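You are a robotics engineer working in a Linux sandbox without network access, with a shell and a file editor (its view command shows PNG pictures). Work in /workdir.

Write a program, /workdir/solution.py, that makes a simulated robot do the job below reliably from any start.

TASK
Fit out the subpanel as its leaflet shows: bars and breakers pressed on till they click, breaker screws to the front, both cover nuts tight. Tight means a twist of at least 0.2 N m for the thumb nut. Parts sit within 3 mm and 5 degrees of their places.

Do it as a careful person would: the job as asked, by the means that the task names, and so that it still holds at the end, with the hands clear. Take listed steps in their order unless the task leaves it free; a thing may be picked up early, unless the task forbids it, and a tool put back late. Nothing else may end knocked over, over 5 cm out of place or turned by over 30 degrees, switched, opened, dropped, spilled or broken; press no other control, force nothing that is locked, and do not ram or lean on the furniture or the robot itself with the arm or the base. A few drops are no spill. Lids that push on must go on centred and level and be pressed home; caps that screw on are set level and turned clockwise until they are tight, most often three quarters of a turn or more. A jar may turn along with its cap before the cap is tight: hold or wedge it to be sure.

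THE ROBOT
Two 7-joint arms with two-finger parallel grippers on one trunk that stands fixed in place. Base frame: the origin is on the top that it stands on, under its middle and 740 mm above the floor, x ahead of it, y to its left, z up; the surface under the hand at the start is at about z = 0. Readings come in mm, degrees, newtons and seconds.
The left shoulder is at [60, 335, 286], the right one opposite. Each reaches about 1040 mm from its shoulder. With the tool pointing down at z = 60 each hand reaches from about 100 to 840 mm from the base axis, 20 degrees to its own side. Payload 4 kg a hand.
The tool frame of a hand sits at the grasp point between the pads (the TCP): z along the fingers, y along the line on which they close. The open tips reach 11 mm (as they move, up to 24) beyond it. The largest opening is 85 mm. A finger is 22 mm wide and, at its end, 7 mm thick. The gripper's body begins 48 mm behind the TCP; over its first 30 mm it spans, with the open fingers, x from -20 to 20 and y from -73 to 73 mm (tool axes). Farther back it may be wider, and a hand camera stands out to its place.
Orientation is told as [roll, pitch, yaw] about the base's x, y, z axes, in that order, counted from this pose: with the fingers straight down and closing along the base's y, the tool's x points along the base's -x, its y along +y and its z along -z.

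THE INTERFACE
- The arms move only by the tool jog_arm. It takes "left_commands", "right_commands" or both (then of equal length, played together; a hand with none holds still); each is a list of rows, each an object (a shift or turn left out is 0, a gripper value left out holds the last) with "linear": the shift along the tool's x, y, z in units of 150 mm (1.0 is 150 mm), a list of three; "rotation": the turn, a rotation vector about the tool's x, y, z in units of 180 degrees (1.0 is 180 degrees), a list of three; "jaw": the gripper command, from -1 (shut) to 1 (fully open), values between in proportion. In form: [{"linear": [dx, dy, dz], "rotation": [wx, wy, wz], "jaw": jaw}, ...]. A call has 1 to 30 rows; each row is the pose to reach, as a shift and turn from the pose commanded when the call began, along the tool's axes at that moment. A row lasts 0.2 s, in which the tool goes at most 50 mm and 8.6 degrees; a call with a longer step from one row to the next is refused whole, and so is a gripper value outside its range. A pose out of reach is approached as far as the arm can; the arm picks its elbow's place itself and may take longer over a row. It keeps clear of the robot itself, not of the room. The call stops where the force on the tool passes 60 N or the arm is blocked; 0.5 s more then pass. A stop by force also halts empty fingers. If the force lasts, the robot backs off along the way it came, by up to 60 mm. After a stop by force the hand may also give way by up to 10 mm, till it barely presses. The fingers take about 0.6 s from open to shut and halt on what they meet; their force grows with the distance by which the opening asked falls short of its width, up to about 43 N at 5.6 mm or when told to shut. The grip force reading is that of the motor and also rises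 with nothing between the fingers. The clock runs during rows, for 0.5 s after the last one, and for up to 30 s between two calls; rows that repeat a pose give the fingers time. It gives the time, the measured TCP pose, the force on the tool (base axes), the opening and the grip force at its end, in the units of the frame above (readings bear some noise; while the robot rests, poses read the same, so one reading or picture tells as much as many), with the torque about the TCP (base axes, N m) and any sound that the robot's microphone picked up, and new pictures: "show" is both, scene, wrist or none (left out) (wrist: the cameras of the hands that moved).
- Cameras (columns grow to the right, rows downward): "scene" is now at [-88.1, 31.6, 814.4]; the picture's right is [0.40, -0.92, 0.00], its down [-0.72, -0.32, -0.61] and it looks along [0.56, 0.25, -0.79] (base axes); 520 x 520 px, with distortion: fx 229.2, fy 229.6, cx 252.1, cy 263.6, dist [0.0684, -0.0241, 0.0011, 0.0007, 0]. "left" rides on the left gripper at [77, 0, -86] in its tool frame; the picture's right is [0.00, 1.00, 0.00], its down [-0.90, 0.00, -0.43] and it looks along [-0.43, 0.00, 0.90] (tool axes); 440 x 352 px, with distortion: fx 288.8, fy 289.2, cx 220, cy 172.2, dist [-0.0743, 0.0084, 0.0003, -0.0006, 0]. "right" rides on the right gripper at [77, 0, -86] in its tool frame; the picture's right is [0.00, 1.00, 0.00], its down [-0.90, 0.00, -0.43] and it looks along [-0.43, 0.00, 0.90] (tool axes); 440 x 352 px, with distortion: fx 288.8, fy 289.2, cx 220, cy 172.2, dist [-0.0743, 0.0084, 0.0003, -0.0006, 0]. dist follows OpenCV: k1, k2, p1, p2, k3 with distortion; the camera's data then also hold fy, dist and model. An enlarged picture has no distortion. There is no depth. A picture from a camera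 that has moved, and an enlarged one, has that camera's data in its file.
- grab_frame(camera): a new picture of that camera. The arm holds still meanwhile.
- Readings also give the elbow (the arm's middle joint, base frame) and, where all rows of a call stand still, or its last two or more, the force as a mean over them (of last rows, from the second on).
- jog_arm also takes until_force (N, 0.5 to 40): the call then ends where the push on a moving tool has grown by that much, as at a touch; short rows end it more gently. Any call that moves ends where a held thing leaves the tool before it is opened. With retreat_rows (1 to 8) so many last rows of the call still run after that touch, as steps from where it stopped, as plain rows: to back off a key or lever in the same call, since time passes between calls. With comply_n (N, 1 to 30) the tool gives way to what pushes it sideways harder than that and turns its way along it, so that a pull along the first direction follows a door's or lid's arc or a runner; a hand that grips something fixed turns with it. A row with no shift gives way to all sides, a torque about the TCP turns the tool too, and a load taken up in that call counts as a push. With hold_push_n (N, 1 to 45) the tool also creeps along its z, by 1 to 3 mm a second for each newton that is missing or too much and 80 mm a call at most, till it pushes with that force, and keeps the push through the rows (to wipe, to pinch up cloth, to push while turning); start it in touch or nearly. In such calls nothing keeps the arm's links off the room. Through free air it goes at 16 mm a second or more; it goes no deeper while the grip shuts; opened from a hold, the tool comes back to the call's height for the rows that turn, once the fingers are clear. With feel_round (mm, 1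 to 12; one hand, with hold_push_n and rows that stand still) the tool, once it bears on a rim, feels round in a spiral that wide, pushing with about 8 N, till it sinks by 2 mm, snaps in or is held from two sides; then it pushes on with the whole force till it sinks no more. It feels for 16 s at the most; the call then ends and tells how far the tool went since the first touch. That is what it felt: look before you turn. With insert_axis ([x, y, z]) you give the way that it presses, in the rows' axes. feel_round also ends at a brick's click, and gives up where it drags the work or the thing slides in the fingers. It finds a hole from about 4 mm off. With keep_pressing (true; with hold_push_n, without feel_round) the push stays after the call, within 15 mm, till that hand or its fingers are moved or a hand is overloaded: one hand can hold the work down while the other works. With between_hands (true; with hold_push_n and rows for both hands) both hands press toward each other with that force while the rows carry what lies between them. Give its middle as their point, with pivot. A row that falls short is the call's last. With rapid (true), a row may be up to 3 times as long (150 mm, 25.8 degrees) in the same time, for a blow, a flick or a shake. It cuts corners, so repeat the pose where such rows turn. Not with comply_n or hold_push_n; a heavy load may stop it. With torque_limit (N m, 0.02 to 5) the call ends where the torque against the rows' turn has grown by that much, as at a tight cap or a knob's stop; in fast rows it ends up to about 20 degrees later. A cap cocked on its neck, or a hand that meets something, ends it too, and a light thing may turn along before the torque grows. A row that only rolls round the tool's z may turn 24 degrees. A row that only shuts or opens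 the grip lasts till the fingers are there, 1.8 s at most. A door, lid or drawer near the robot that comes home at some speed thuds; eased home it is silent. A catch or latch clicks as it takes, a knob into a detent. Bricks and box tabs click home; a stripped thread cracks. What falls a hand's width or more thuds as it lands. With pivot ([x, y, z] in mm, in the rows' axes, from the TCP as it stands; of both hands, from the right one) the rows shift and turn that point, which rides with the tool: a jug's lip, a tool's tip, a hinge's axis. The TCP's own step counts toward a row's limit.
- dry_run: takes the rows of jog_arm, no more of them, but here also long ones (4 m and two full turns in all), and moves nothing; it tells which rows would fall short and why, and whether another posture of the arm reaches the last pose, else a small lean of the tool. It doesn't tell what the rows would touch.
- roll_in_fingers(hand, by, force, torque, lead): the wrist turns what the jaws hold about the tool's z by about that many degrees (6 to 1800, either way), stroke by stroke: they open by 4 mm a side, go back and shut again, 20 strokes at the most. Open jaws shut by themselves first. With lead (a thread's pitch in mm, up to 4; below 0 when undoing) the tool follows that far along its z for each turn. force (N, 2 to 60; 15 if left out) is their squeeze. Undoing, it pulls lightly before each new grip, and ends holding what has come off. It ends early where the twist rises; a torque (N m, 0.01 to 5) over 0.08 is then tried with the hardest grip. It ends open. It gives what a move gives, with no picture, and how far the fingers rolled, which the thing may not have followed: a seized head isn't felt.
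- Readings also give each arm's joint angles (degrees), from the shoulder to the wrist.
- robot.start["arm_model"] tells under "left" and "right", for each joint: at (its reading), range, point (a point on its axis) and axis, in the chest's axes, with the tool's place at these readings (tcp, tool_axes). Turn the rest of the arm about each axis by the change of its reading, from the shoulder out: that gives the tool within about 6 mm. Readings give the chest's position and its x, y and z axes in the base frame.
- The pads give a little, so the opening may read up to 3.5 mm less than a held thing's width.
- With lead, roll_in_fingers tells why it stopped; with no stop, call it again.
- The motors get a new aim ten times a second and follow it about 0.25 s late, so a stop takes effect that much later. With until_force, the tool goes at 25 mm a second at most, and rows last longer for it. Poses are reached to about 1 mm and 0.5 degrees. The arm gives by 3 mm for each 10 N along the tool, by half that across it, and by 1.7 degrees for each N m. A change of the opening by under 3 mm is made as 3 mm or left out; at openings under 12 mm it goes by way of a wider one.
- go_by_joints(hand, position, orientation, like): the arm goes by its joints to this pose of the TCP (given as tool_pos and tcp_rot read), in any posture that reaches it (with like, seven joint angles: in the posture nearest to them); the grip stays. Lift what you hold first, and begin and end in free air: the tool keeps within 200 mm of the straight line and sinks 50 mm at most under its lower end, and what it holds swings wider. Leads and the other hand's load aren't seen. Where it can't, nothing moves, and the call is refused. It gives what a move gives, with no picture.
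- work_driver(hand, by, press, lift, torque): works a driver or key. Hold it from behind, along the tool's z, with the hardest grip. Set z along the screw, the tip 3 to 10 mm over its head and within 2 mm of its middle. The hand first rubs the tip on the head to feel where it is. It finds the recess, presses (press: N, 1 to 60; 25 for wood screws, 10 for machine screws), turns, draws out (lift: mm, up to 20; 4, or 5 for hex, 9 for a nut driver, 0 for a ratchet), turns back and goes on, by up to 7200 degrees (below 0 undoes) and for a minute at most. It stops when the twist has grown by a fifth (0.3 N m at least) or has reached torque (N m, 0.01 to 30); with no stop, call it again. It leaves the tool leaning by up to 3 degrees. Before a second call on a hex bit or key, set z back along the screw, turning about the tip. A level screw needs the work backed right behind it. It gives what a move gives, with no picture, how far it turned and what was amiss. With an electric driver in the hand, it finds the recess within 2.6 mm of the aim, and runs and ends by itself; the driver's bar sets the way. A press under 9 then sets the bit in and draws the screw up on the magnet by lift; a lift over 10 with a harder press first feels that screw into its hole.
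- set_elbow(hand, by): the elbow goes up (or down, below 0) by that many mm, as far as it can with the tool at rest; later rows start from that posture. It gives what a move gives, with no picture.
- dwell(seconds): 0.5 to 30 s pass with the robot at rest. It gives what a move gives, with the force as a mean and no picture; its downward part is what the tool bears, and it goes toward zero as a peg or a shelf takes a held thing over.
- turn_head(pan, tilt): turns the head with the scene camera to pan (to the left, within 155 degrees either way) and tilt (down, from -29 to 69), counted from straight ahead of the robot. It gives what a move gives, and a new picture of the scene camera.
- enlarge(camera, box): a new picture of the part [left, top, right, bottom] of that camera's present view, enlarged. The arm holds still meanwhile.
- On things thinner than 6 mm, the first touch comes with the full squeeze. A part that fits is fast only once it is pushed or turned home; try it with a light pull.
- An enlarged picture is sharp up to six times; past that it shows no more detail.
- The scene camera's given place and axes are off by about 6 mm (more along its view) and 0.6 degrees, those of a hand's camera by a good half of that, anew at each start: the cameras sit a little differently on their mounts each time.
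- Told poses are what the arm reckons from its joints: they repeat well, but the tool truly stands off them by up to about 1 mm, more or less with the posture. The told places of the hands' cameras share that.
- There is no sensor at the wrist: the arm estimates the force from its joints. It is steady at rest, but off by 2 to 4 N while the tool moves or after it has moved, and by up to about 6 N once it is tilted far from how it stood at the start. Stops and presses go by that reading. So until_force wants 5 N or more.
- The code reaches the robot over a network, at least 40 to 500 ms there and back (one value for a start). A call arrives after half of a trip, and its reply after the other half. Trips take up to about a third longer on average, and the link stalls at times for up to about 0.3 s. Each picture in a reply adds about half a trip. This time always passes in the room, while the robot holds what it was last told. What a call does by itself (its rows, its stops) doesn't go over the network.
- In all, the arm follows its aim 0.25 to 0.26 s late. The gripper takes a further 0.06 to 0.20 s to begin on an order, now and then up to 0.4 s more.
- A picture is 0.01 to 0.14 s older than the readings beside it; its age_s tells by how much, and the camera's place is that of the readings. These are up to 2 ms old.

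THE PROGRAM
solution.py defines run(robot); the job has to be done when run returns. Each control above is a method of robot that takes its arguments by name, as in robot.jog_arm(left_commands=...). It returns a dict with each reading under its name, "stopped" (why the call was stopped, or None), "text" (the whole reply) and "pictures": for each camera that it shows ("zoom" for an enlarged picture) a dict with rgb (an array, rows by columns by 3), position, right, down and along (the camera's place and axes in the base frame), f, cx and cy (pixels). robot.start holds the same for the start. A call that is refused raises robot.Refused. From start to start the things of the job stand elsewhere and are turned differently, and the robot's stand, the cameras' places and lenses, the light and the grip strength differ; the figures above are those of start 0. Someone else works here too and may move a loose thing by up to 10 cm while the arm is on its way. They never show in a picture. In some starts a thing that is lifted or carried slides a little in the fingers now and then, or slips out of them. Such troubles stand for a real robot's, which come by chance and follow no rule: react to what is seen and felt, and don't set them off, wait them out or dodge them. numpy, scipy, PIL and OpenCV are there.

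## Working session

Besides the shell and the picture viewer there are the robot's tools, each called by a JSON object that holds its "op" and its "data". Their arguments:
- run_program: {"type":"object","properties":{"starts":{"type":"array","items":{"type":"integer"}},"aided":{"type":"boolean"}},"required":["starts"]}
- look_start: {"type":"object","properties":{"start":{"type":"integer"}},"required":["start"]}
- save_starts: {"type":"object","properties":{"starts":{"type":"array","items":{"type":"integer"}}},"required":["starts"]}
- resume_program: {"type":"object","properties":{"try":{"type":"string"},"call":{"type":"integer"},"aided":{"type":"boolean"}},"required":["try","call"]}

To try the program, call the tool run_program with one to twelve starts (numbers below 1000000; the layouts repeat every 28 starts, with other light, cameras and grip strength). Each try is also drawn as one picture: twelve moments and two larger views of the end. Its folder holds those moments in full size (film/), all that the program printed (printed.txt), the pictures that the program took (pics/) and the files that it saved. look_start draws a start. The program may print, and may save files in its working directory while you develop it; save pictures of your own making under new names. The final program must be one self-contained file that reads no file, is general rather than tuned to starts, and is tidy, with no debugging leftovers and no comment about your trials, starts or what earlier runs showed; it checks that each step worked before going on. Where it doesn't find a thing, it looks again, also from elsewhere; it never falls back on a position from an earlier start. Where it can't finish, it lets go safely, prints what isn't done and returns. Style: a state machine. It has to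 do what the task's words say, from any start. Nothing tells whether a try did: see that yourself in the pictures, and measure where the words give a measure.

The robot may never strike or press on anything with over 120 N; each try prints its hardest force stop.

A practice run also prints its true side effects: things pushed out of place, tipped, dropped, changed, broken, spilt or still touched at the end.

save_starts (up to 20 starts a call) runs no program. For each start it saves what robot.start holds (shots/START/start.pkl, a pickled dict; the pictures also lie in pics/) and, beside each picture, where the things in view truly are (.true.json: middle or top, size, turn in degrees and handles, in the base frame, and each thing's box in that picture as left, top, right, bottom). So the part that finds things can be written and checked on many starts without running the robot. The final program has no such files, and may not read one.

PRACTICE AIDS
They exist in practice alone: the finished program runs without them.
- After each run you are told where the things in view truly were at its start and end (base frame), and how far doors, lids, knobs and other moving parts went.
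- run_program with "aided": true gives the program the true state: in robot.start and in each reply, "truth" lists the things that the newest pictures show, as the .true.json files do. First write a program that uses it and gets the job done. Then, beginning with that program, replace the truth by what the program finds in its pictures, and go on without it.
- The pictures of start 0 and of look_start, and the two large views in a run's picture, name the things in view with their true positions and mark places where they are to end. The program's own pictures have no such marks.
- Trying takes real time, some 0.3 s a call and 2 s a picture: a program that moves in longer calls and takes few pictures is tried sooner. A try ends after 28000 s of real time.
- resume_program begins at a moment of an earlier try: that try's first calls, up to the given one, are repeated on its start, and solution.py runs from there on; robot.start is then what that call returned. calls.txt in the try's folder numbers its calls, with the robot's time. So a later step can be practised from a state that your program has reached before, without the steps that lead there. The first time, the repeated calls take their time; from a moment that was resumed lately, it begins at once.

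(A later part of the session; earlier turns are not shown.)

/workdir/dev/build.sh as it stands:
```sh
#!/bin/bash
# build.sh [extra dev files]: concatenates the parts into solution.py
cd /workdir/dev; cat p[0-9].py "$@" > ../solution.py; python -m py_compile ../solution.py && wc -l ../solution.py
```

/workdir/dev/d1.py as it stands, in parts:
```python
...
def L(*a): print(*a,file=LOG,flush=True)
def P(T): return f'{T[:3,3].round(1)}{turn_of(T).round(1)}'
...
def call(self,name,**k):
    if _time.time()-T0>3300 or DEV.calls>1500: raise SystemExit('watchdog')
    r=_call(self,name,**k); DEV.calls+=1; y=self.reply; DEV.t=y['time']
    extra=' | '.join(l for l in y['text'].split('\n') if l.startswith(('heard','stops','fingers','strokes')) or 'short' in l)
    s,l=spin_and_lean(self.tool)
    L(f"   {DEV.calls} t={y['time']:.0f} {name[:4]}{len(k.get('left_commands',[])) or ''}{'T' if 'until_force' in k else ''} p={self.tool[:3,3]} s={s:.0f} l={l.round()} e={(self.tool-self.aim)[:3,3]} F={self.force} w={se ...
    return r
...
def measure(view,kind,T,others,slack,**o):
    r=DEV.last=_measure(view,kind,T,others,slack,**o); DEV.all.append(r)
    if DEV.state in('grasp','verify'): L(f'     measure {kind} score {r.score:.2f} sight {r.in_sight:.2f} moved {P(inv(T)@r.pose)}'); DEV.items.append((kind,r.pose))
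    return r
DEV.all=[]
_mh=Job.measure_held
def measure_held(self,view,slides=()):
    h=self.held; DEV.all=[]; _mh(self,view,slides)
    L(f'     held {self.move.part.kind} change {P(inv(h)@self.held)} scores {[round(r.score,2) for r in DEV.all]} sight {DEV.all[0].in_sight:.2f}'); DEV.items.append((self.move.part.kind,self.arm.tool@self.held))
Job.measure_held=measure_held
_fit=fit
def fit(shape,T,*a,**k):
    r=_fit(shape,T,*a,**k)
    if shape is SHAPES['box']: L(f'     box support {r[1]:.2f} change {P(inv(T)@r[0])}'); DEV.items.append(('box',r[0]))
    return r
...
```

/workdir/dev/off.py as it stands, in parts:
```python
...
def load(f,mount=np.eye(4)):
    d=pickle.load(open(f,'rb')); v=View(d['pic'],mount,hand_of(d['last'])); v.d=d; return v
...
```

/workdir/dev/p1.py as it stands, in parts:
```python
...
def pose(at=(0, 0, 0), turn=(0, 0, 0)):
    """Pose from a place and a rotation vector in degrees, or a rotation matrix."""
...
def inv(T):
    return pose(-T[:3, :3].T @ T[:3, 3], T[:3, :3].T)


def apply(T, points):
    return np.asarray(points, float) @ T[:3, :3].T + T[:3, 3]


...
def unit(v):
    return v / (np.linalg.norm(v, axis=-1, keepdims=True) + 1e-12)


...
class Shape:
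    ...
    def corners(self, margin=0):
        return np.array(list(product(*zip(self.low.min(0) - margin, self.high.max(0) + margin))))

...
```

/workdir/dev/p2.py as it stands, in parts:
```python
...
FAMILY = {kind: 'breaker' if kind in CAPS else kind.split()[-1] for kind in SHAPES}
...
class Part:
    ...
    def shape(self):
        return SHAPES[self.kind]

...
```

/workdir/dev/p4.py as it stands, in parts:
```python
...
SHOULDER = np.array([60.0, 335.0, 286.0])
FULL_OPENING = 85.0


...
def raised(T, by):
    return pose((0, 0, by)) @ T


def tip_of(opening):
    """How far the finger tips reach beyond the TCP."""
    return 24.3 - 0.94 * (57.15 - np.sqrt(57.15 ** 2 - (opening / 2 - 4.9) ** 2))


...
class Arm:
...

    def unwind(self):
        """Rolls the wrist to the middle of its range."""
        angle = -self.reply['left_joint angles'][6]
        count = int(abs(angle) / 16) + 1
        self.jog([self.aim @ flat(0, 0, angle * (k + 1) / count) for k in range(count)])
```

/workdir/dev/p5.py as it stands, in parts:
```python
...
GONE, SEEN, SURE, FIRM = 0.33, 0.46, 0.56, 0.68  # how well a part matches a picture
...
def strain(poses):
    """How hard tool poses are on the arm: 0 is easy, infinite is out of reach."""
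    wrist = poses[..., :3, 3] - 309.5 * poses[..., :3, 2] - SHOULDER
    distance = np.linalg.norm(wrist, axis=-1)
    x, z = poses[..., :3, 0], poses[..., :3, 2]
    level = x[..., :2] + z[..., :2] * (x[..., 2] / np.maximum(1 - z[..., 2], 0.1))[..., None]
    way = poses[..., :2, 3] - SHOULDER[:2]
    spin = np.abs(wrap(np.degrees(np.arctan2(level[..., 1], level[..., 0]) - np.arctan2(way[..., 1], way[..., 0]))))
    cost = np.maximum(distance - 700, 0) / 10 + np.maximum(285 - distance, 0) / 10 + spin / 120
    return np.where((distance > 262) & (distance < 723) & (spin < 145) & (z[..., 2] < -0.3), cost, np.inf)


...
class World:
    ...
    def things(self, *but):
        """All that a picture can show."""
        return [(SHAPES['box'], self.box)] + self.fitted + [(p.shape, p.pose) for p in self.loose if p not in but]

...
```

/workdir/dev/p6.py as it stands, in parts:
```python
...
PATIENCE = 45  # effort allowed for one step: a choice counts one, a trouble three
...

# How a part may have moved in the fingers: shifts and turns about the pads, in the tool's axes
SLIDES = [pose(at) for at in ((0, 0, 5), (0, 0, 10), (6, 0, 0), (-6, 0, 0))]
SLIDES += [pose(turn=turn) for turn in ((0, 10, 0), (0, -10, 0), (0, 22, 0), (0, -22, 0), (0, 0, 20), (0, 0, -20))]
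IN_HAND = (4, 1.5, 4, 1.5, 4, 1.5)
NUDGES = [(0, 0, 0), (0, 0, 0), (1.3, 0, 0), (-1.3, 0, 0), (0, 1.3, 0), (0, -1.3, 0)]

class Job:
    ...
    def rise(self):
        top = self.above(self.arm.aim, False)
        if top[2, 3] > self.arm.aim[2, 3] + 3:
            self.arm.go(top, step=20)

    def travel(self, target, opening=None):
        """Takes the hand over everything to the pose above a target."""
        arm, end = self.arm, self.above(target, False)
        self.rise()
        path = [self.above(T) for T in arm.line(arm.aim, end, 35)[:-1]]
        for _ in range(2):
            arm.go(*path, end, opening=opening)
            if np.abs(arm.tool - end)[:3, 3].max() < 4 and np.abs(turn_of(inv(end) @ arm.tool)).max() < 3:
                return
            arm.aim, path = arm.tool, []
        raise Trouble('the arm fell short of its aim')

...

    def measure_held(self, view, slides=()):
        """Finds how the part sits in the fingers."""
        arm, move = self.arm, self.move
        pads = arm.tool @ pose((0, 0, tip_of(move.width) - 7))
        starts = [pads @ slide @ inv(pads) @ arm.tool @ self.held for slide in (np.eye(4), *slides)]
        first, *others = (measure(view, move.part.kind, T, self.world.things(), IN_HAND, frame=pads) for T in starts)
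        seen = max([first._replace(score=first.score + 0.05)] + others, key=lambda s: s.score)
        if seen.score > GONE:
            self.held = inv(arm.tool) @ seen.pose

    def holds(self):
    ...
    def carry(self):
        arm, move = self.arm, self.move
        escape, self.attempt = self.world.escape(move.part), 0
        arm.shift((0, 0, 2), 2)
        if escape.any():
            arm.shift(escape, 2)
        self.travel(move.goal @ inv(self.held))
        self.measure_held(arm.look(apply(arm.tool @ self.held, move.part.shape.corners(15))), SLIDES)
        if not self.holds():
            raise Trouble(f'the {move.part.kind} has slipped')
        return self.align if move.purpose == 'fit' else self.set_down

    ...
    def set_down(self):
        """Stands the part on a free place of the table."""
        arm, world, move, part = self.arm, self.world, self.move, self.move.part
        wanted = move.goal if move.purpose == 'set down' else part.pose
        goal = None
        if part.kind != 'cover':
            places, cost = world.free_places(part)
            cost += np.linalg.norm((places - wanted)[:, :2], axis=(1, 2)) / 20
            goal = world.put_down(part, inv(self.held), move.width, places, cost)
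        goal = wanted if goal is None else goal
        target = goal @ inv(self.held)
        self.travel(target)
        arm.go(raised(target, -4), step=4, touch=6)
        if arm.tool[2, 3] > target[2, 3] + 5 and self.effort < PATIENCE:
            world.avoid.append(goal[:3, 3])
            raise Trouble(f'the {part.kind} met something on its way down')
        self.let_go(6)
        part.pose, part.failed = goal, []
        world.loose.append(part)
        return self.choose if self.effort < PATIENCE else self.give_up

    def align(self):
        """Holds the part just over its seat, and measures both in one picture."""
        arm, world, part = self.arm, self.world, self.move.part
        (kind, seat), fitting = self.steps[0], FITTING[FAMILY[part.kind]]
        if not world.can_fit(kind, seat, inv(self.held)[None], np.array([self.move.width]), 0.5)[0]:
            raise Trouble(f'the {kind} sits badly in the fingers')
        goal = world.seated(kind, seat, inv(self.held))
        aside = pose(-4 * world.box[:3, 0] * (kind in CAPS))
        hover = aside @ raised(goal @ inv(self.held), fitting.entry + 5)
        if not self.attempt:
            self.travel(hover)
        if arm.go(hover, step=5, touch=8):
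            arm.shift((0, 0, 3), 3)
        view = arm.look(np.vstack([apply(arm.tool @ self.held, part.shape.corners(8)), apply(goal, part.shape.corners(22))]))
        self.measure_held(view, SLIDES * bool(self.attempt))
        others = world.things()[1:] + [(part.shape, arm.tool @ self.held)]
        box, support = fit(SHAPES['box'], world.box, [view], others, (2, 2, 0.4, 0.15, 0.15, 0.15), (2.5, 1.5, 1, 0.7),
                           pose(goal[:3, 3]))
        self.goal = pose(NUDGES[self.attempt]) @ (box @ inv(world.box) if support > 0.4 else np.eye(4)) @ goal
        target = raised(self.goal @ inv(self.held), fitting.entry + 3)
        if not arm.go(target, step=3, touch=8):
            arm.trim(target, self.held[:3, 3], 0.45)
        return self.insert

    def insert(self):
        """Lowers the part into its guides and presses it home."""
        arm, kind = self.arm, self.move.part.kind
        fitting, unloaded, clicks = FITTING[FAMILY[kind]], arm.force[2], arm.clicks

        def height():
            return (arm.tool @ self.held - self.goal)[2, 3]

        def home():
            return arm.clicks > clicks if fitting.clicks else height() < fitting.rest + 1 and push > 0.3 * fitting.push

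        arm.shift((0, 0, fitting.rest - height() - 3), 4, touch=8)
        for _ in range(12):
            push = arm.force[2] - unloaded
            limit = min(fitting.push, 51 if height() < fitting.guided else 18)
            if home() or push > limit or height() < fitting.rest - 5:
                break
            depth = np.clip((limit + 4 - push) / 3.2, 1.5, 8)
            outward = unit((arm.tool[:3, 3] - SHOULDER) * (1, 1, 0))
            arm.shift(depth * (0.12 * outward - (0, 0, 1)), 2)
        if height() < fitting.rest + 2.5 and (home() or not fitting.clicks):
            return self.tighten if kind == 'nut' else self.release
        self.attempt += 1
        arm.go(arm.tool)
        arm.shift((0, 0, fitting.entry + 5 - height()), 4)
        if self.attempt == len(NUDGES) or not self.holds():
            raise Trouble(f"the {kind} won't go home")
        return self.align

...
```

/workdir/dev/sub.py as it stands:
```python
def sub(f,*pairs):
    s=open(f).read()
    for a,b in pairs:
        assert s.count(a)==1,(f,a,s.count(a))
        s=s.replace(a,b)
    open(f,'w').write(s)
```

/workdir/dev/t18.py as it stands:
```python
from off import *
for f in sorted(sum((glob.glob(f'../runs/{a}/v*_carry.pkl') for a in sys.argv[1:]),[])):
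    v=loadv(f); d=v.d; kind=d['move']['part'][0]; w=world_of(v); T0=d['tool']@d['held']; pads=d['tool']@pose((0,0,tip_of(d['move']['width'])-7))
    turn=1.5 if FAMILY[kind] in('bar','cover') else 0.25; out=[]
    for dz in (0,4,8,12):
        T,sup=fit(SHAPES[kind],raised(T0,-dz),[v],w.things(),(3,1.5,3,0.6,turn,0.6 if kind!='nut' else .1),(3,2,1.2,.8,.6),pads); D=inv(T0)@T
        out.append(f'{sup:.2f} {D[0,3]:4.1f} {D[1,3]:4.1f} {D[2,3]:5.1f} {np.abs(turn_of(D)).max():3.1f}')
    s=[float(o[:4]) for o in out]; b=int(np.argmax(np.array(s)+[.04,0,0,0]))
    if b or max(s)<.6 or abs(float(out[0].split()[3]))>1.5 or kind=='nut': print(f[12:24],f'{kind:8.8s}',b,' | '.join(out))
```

```bash
cd /workdir; head -c 2500 runs/019_start0/calls.txt; echo; python - <<'E'
import pickle
s=pickle.load(open('shots/0/start.pkl','rb'))
print(s.keys())
import pprint; pprint.pprint(s['arm_model']['left'],width=200)
print(s['text'][:3000])
E
```

```text
1 1.1 s dwell
2 1.4 s grab_frame
3 2.7 s jog_arm
4 7.6 s jog_arm
5 10.6 s jog_arm
6 12.9 s jog_arm
7 14.2 s dwell
8 14.4 s enlarge
9 22.4 s jog_arm
10 23.7 s dwell
11 23.9 s enlarge
12 28.2 s jog_arm
13 29.5 s dwell
14 29.8 s enlarge
15 33.0 s jog_arm
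16 34.3 s dwell
17 34.5 s enlarge
18 37.2 s jog_arm
19 38.5 s dwell
20 38.8 s enlarge
21 42.4 s jog_arm
22 43.6 s dwell
23 44.0 s enlarge
24 45.9 s jog_arm
25 47.1 s dwell
26 47.4 s enlarge
27 50.1 s jog_arm
28 51.3 s dwell
29 51.6 s enlarge
30 53.7 s jog_arm
31 55.0 s dwell
32 55.2 s enlarge
33 56.9 s jog_arm
34 58.1 s dwell
35 58.4 s enlarge
36 91.6 s jog_arm
37 91.9 s enlarge
38 94.9 s jog_arm
39 99.2 s jog_arm
40 99.5 s enlarge
41 101.0 s jog_arm
42 102.5 s jog_arm
43 104.4 s jog_arm
44 106.4 s jog_arm
45 106.7 s enlarge
46 108.7 s jog_arm
47 111.0 s jog_arm
48 111.3 s enlarge
49 112.6 s jog_arm
50 115.3 s jog_arm
51 117.3 s jog_arm
52 118.5 s jog_arm
53 119.8 s jog_arm
54 121.4 s jog_arm
55 123.0 s jog_arm
56 123.2 s enlarge
57 125.6 s jog_arm
58 125.9 s enlarge
59 128.6 s jog_arm
60 133.0 s jog_arm
61 133.2 s enlarge
62 134.9 s jog_arm
63 136.3 s jog_arm
64 138.2 s jog_arm
65 140.2 s jog_arm
66 140.5 s enlarge
67 142.5 s jog_arm
68 144.9 s jog_arm
69 145.2 s enlarge
70 146.5 s jog_arm
71 147.7 s jog_arm
72 150.5 s jog_arm
73 152.4 s jog_arm
74 153.6 s jog_arm
75 155.2 s jog_arm
76 156.8 s jog_arm
77 158.5 s jog_arm
78 158.8 s enlarge
79 163.6 s jog_arm
80 163.9 s enlarge
81 167.0 s jog_arm
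82 171.8 s jog_arm
83 172.1 s enlarge
84 173.8 s jog_arm
85 175.2 s jog_arm
86 177.1 s jog_arm
87 183.7 s jog_arm
88 184.0 s enlarge
89 185.9 s jog_arm
90 192.1 s jog_arm
91 193.2 s jog_arm
92 194.6 s jog_arm
93 197.0 s jog_arm
94 200.7 s jog_arm
95 201.0 s enlarge
96 204.1 s jog_arm
97 208.4 s jog_arm
98 208.7 s enlarge
99 210.3 s jog_arm
100 211.8 s jog_arm
101 213.7 s jog_arm
102 215.9 s jog_arm
103 216.2 s enlarge
104 218.2 s jog_arm
105 220.5 s jog_arm
106 220.8 s enlarge
107 222.1 s jog_arm
108 223.3 s jog_arm
109 224.4 s jog_arm
110 225.6 s jog_arm
111 228.4 s jog_arm
112 230.5 s jog_arm
113 231.6 s jog_arm
114 233.0 s jog_arm
115 234.5 s jog_arm
116 236.3 s jog_arm
117 236.6 s enlarge
118 238.3 s jog_arm
119 238.6 s enlarge
120 241.9 s jog_arm
121 246.5 s jog_arm
122 246.7 s enlarge
123 248.4 s jog_arm
124 249.8 s jog_arm
125 251.8 s jog_arm
126 253.7 s jog_arm
127 254.0 s enlarge
128 256.5 s jog_arm
129 259.9 s jog_arm
130 260.1 s enlarge
131 261.6 s jog_arm
132 262.7 s jog_arm
133 263.9 s jog_arm
134 265.0 s
dict_keys(['stopped', 'text', 'time', 'left_tool_pos', 'left_tcp_rot', 'left_force', 'left_wrist_torque', 'left_width', 'left_gripper_force', 'left_joint angles', 'left_elbow', 'right_tool_pos', 'right_tcp_rot', 'right_force', 'right_wrist_torque', 'right_width', 'right_gripper_force', 'right_joint angles', 'right_elbow', 'chest position', 'chest axes', 'head pan, tilt', 'pictures', 'arm_model'])
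{'at': [1.84, 13.05, 22.11, 85.81, -4.93, 82.19, -159.53],
 'axis': [[0.0, 0.0, -1.0], [0.0321, 0.9995, 0.0], [0.2257, -0.0072, 0.9742], [-0.3368, 0.9378, 0.085], [0.9282, 0.3458, -0.1374], [-0.3491, 0.9371, -0.0001], [-0.0014, -0.0006, -1.0]],
 'point': [[60.0, 330.0, -128.3], [60.2, 335.4, 0.0], [107.9, 340.2, 205.0], [157.5, 332.7, 409.4], [353.1, 398.8, 380.2], [451.5, 435.3, 365.7], [451.3, 435.0, 198.2]],
 'range': [[-175.0, 175.0], [-126.0, 126.0], [-175.0, 175.0], [2.0, 145.0], [-175.0, 175.0], [-117.0, 117.0], [-175.0, 175.0]],
 'slides': [False, False, False, False, False, False, False],
 'tcp': [451.1, 434.9, 56.2],
 'tool_axes': [[-1.0, 0.0007, 0.0014], [0.0007, 1.0, -0.0006], [-0.0014, -0.0006, -1.0]]}
time: 0.0
left_tool_pos: [451.2, 434.6, 341.9]
left_tcp_rot: [0.0, 0.1, -0.1]
left_force: [0.0, 0.0, 0.0]
left_wrist_torque: [0.0, 0.0, 0.0]
left_width: 85.1
left_gripper_force: 0.0
left_joint angles: [1.8, 13.0, 22.1, 85.8, -4.9, 82.2, -159.5]
left_elbow: [158.1, 333.1, 695.2]
right_tool_pos: [374.9, -30.3, 358.6]
right_tcp_rot: [0.0, 0.0, -0.1]
right_force: [0.0, 0.0, 0.0]
right_wrist_torque: [0.0, 0.0, 0.0]
right_width: 85.1
right_gripper_force: 0.1
right_joint angles: [43.0, 16.8, -0.5, 77.0, 0.2, 86.3, 136.4]
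right_elbow: [152.0, -251.1, 689.0]
chest position: [-0.2, -0.0, 285.7]
chest axes: [[1.0, -0.0004, 0.0], [0.0004, 1.0, 0.0], [0.0, 0.0, 1.0]]
head pan, tilt: [23.7, 52.2]
```

```bash
cd /workdir; grep -h "short\|reach" runs/019_start4/log.txt | cut -c1-420 | sed -n '1,4p'; sed -n '640,662p' runs/019_start3/log.txt | cut -c1-260; grep -n "held" runs/019_start*/log.txt | grep -v "change \[ *-\?[01]\.[0-9]* *-\?[01]\.[0-9]* *-\?[01]\.[0-9]* *\]" | wc -l; cd dev; python t18.py 019_start0 019_start1 019_start3 019_start4 | cut -c1-150
```

```text
   653 t=1094 jog_27T p=[418.8 403.2  79.1] s=-2 l=[ -1. -28.] e=[ 2.4  1.2 63.3] F=[-1.9 -2.2  0.1] w=25.9 g=43.7  left hand out of reach, approached as far as the arm can: row 11 (row 11: joint 4 at its end (1 is at the shoulder); short by 5.0 mm and 0.0 degrees)
   656 t=1100 jog_27T p=[418.  403.3  76.5] s=-2 l=[ -1. -28.] e=[ 1.6  1.3 60.7] F=[-1.8 -1.   0.6] w=25.9 g=43.5  left hand out of reach, approached as far as the arm can: row 12 (row 12: joint 4 at its end (1 is at the shoulder); short by 5.0 mm and 0.0 degrees)
   659 t=1106 jog_27T p=[418.7 402.5  80.2] s=-2 l=[ -1. -28.] e=[ 2.3  0.5 64.4] F=[-1.7 -2.5  1.9] w=25.9 g=43.6  left hand out of reach, approached as far as the arm can: row 11 (row 11: joint 4 at its end (1 is at the shoulder); short by 5.0 mm and 0.0 degrees)
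   662 t=1112 jog_27T p=[418.8 402.7  76.1] s=-1 l=[ -1. -28.] e=[ 2.4  0.7 60.3] F=[-1.1 -0.2  0.3] w=25.9 g=43.8  left hand out of reach, approached as far as the arm can: row 12 (row 12: joint 4 at its end (1 is at the shoulder); short by 5.0 mm and 0.0 degrees)
inspect [white #12] t=661 effort=1
   342 t=665 jog_14 p=[965.1 124.7 117.4] s=-15 l=[-13. -48.] e=[-0.3  0.4  0.5] F=[-2.5 -1.8 -0.6] w=85.1 g=0.0  
   look v068_inspect f=267 call 343
     confirm white [973.1 122.3] -> white score 0.84 sight 1.00 moved [-0.1 -0.5  0. ][ 0.   0.2 -0.2] True 
     take_in v068_inspect 0.2s fallen=False new [] gone [] missing {}
choose [white #12] t=665 effort=1
     plan set down white [973.  121.9  -0.2] yaw -15 w 44/58 spin -15 lean [-12.7 -48.3] to [530.8  79.7]
grasp [white #12] t=665 effort=2
   344 t=667 jog_2 p=[965.5 123.5 117.3] s=-15 l=[-13. -48.] e=[ 0.  -0.3  0.3] F=[-1.9 -1.4 -0.6] w=57.9 g=0.1  
   345 t=670 jog_12T p=[965.4 123.5  65.7] s=-15 l=[-13. -48.] e=[-0.1 -0.3  0.3] F=[-2.7 -1.6  2.5] w=57.9 g=0.0  
   look v069_grasp f=550 call 346
     measure white score 0.87 sight 0.82 moved [ 0.4  0.1 -0.1][0. 0. 0.]
   347 t=673 jog_2 p=[965.5 123.6  66. ] s=-15 l=[-13. -48.] e=[ 0.  -0.2  0.6] F=[-2.9 -1.7  2.6] w=44.0 g=44.2  
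carry [white #12] t=673 effort=2
   348 t=674 jog_3 p=[965.3 123.6  68.1] s=-15 l=[-13. -48.] e=[-0.2 -0.2  0.7] F=[-2.4 -1.6  1. ] w=44.0 g=43.7  
   349 t=676 jog_6 p=[965.7 123.9 159.1] s=-15 l=[-13. -48.] e=[0. 0. 0.] F=[-2.7 -0.4  0.7] w=12.0 g=2.5 stopped in row 6 (left hand): the held thing left the tool; the commanded pose is now the measured one 
  TROUBLE stopped in row 6 (left hand): the held thing left the tool; the commanded pose is now the measured one
recover [white #12] t=676 effort=5
search [white #12] t=676 effort=5
   350 t=678 jog_7 p=[869.3 259.8 224. ] s=-0 l=[  0. -40.] e=[-0.4  0.2  0.3] F=[-3.4 -1.6  2.5] w=84.8 g=0.0  
   351 t=680 dwel p=[869.3 259.9 224. ] s=-0 l=[  0. -40.] e=[-0.4  0.3  0.3] F=[-3.2 -1.7  2.6] w=84.8 g=0.0  
   look v070_search f=267 call 352
     take_in v070_search 4.2s fallen=True new ['white [998. 173.   9.] 115 up-0.0 s0.86'] gone [] missing {}
24
start0/v031_ neutral  0 0.46 -0.5  0.3   0.3 0.6 | 0.39 -0.8  0.1  -1.2 2.1 | 0.30 -4.4 -0.2  -4.0 1.7 | 0.24 -4.0 -0.4  -5.4 1.9
start0/v051_ yellow   3 0.78 -0.1 -2.5   0.6 0.3 | 0.78 -0.1 -2.4   0.1 0.3 | 0.78 -0.2 -2.3  -0.6 0.3 | 0.83 -0.2 -2.2  -1.5 0.3
start0/v055_ white    0 0.61  0.1  0.0   2.2 0.1 | 0.62  0.1  0.4   0.9 0.1 | 0.57  0.1  0.7  -0.3 0.1 | 0.53  0.1  1.0  -1.2 0.2
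start0/v077_ blue     2 0.84  0.2 -1.1  -0.3 0.3 | 0.89  0.2 -1.1  -0.7 0.3 | 0.94  0.3 -1.0  -2.2 0.4 | 0.77  0.6 -0.8  -4.6 0.3
start0/v098_ blank    0 0.81 -0.6 -0.7  -4.5 0.6 | 0.85 -0.5 -0.8  -4.1 0.6 | 0.83 -0.7 -0.5  -5.3 0.5 | 0.79 -1.0  0.0  -7.6 0.5
start1/v018_ grommet  0 1.00 -0.0 -0.8  -4.1 0.1 | 1.00 -0.2 -0.8  -4.4 0.2 | 1.00 -0.5 -0.8  -5.0 0.1 | 0.98 -0.8 -0.8  -5.7 0.1
start3/v031_ neutral  0 0.57  0.2 -0.1   1.0 0.3 | 0.41 -0.6  0.2  -3.7 0.7 | 0.46  2.2  0.1  -2.0 0.3 | 0.33  2.3  0.4  -6.9 2.2
start3/v050_ yellow   0 0.83 -1.2 -0.3  -9.5 0.5 | 0.84 -1.2 -0.3  -9.6 0.4 | 0.84 -1.3 -0.3  -9.7 0.4 | 0.84 -1.3 -0.3  -9.9 0.4
start3/v058_ white    0 0.79  0.1  0.8   2.0 0.2 | 0.74  0.1  1.0   1.1 0.2 | 0.76  0.1  1.4  -0.2 0.2 | 0.81  0.1 -0.7  -1.2 0.2
start4/v030_ neutral  0 0.52  0.2 -0.5   1.0 0.1 | 0.47 -0.8 -0.2  -2.9 0.6 | 0.34  3.3 -0.0  -4.7 1.8 | 0.28  1.8  0.2  -7.5 0.6
start4/v033_ neutral  0 0.57  0.2 -0.1   1.3 0.2 | 0.49  0.2  0.1  -2.2 1.4 | 0.40  2.1  0.3  -3.4 1.7 | 0.35  2.2  0.5  -6.7 3.0
start4/v115_ nut      0 0.57 -1.0  0.1  -1.5 0.0 | 0.57 -1.5  0.1  -2.2 0.0 | 0.23  0.5  0.1  -8.4 0.0 | 0.10  1.2 -0.7 -12.7 0.0
start4/v118_ nut      0 0.57 -0.0  0.3  -1.2 0.0 | 0.57 -0.8  0.3  -2.1 0.0 | 0.57 -1.2  0.3  -2.7 0.0 | 0.06  1.4  0.1 -12.8 0.0
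start4/v121_ nut      0 0.54 -1.2  0.1  -1.2 0.0 | 0.54 -1.9  0.1  -2.1 0.0 | 0.09  0.1  0.0  -8.0 0.0 | 0.08  0.7  0.2 -12.4 0.0
start4/v124_ nut      0 0.54 -0.8  0.2  -1.1 0.0 | 0.57 -1.6  0.2  -2.1 0.0 | 0.19 -0.1 -1.5  -8.5 0.0 | 0.10  1.0 -0.8 -12.6 0.0
start4/v127_ nut      0 0.57 -1.3  0.2  -1.1 0.0 | 0.54 -1.8  0.2  -1.8 0.0 | 0.15  0.0 -0.0  -8.0 0.0 | 0.10  0.8 -0.6 -12.4 0.0
start4/v130_ nut      0 0.52 -1.5  0.1  -1.8 0.0 | 0.54 -2.0  0.1  -2.4 0.0 | 0.09  0.2 -0.0  -8.1 0.0 | 0.10  0.9 -0.7 -12.5 0.0
```

```bash
cd /workdir/dev; python - <<'E'
from sub import sub
sub('p4.py',
("FULL_OPENING = 85.0\n","WRIST = (0, 0, -309.5)  # in the tool's frame\nFULL_OPENING = 85.0\n"),
("""    def unwind(self):""","""    def lift_elbow(self):
        \"\"\"Brings the elbow back to the top of its circle if it has swung aside.\"\"\"
        axis, upper_arm = unit(apply(self.tool, WRIST) - SHOULDER), self.reply['left_elbow'] - SHOULDER
        spoke = upper_arm - (upper_arm @ axis) * axis
        sag = np.linalg.norm(spoke) * np.hypot(*axis[:2]) - spoke[2]
        if sag > 0.06 * np.linalg.norm(spoke):
            self.call('set_elbow', hand='left', by=float(max(sag, 10)))

    def unwind(self):"""))
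sub('p5.py',("wrist = poses[..., :3, 3] - 309.5 * poses[..., :3, 2] - SHOULDER","wrist = poses[..., :3, 3] + poses[..., :3, :3] @ WRIST - SHOULDER"))
sub('p6.py',
("""# How a part may have moved in the fingers: shifts and turns about the pads, in the tool's axes
SLIDES = [pose(at) for at in ((0, 0, 5), (0, 0, 10), (6, 0, 0), (-6, 0, 0))]
SLIDES += [pose(turn=turn) for turn in ((0, 10, 0), (0, -10, 0), (0, 22, 0), (0, -22, 0), (0, 0, 20), (0, 0, -20))]
IN_HAND = (4, 1.5, 4, 1.5, 4, 1.5)
""","""SLIDES = (0, 4, 8, 12)  # how far a part may have slid down between the pads
"""),
("""        self.rise()
        path = [""","""        self.rise()
        arm.lift_elbow()
        path = ["""),
("""    def measure_held(self, view, slides=()):
        \"\"\"Finds how the part sits in the fingers.\"\"\"
        arm, move = self.arm, self.move
        pads = arm.tool @ pose((0, 0, tip_of(move.width) - 7))
        starts = [pads @ slide @ inv(pads) @ arm.tool @ self.held for slide in (np.eye(4), *slides)]
        first, *others = (measure(view, move.part.kind, T, self.world.things(), IN_HAND, frame=pads) for T in starts)
        seen = max([first._replace(score=first.score + 0.05)] + others, key=lambda s: s.score)
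        if seen.score > GONE:
            self.held = inv(arm.tool) @ seen.pose
""","""    def measure_held(self, view):
        \"\"\"Finds how the part sits in the fingers.\"\"\"
        arm, part = self.arm, self.move.part
        pads, family = arm.tool @ pose((0, 0, tip_of(self.move.width) - 7)), FAMILY[part.kind]
        slack = (3, 1.5, 3, 0.6, 1.5 if family in ('bar', 'cover') else 0.25, 0.1 if family == 'nut' else 0.6)
        fits = [fit(part.shape, raised(arm.tool @ self.held, -slide), [view], self.world.things(), slack,
                    (3, 2, 1.2, 0.8, 0.6), pads) for slide in SLIDES]
        T, support = max(fits, key=lambda result: result[1] + 0.05 * (result is fits[0]))
        if support > GONE:
            self.held = inv(arm.tool) @ T
"""),
("move.part.shape.corners(15))), SLIDES)","move.part.shape.corners(15))))"),
("self.measure_held(view, SLIDES * bool(self.attempt))","self.measure_held(view)"),
("""        if arm.tool[2, 3] > target[2, 3] + 5 and self.effort < PATIENCE:
            world.avoid.append(goal[:3, 3])
""","""        if arm.tool[2, 3] > target[2, 3] + 12 and goal is not wanted and self.effort < PATIENCE:
            world.avoid.append(goal[:3, 3])
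"""),
("""        if height() < fitting.rest + 2.5 and (home() or not fitting.clicks):""","""        if (home() and height() < 6) if fitting.clicks else height() < fitting.rest + 2.5:"""),
)
sub('d1.py',
("""def measure_held(self,view,slides=()):
    h=self.held; DEV.all=[]; _mh(self,view,slides)
    L(f'     held {self.move.part.kind} change {P(inv(h)@self.held)} scores {[round(r.score,2) for r in DEV.all]} sight {DEV.all[0].in_sight:.2f}');""",
"""def measure_held(self,view):
    h=self.held; DEV.sup=[]; _mh(self,view)
    L(f'     held {self.move.part.kind} change {P(inv(h)@self.held)} supports {np.round(DEV.sup,2).tolist()}');"""),
("DEV.all=[]\n_mh","DEV.all=[]; DEV.sup=[]\n_mh"),
("    r=_fit(shape,T,*a,**k)\n","    r=_fit(shape,T,*a,**k); DEV.sup.append(r[1])\n"),
(" g={y['left_gripper_force']}\""," g={y['left_gripper_force']} j={np.round(y['left_joint angles']).astype(int).tolist()}\""),
)
E
./build.sh d1.py
```

```text
1620 ../solution.py
```

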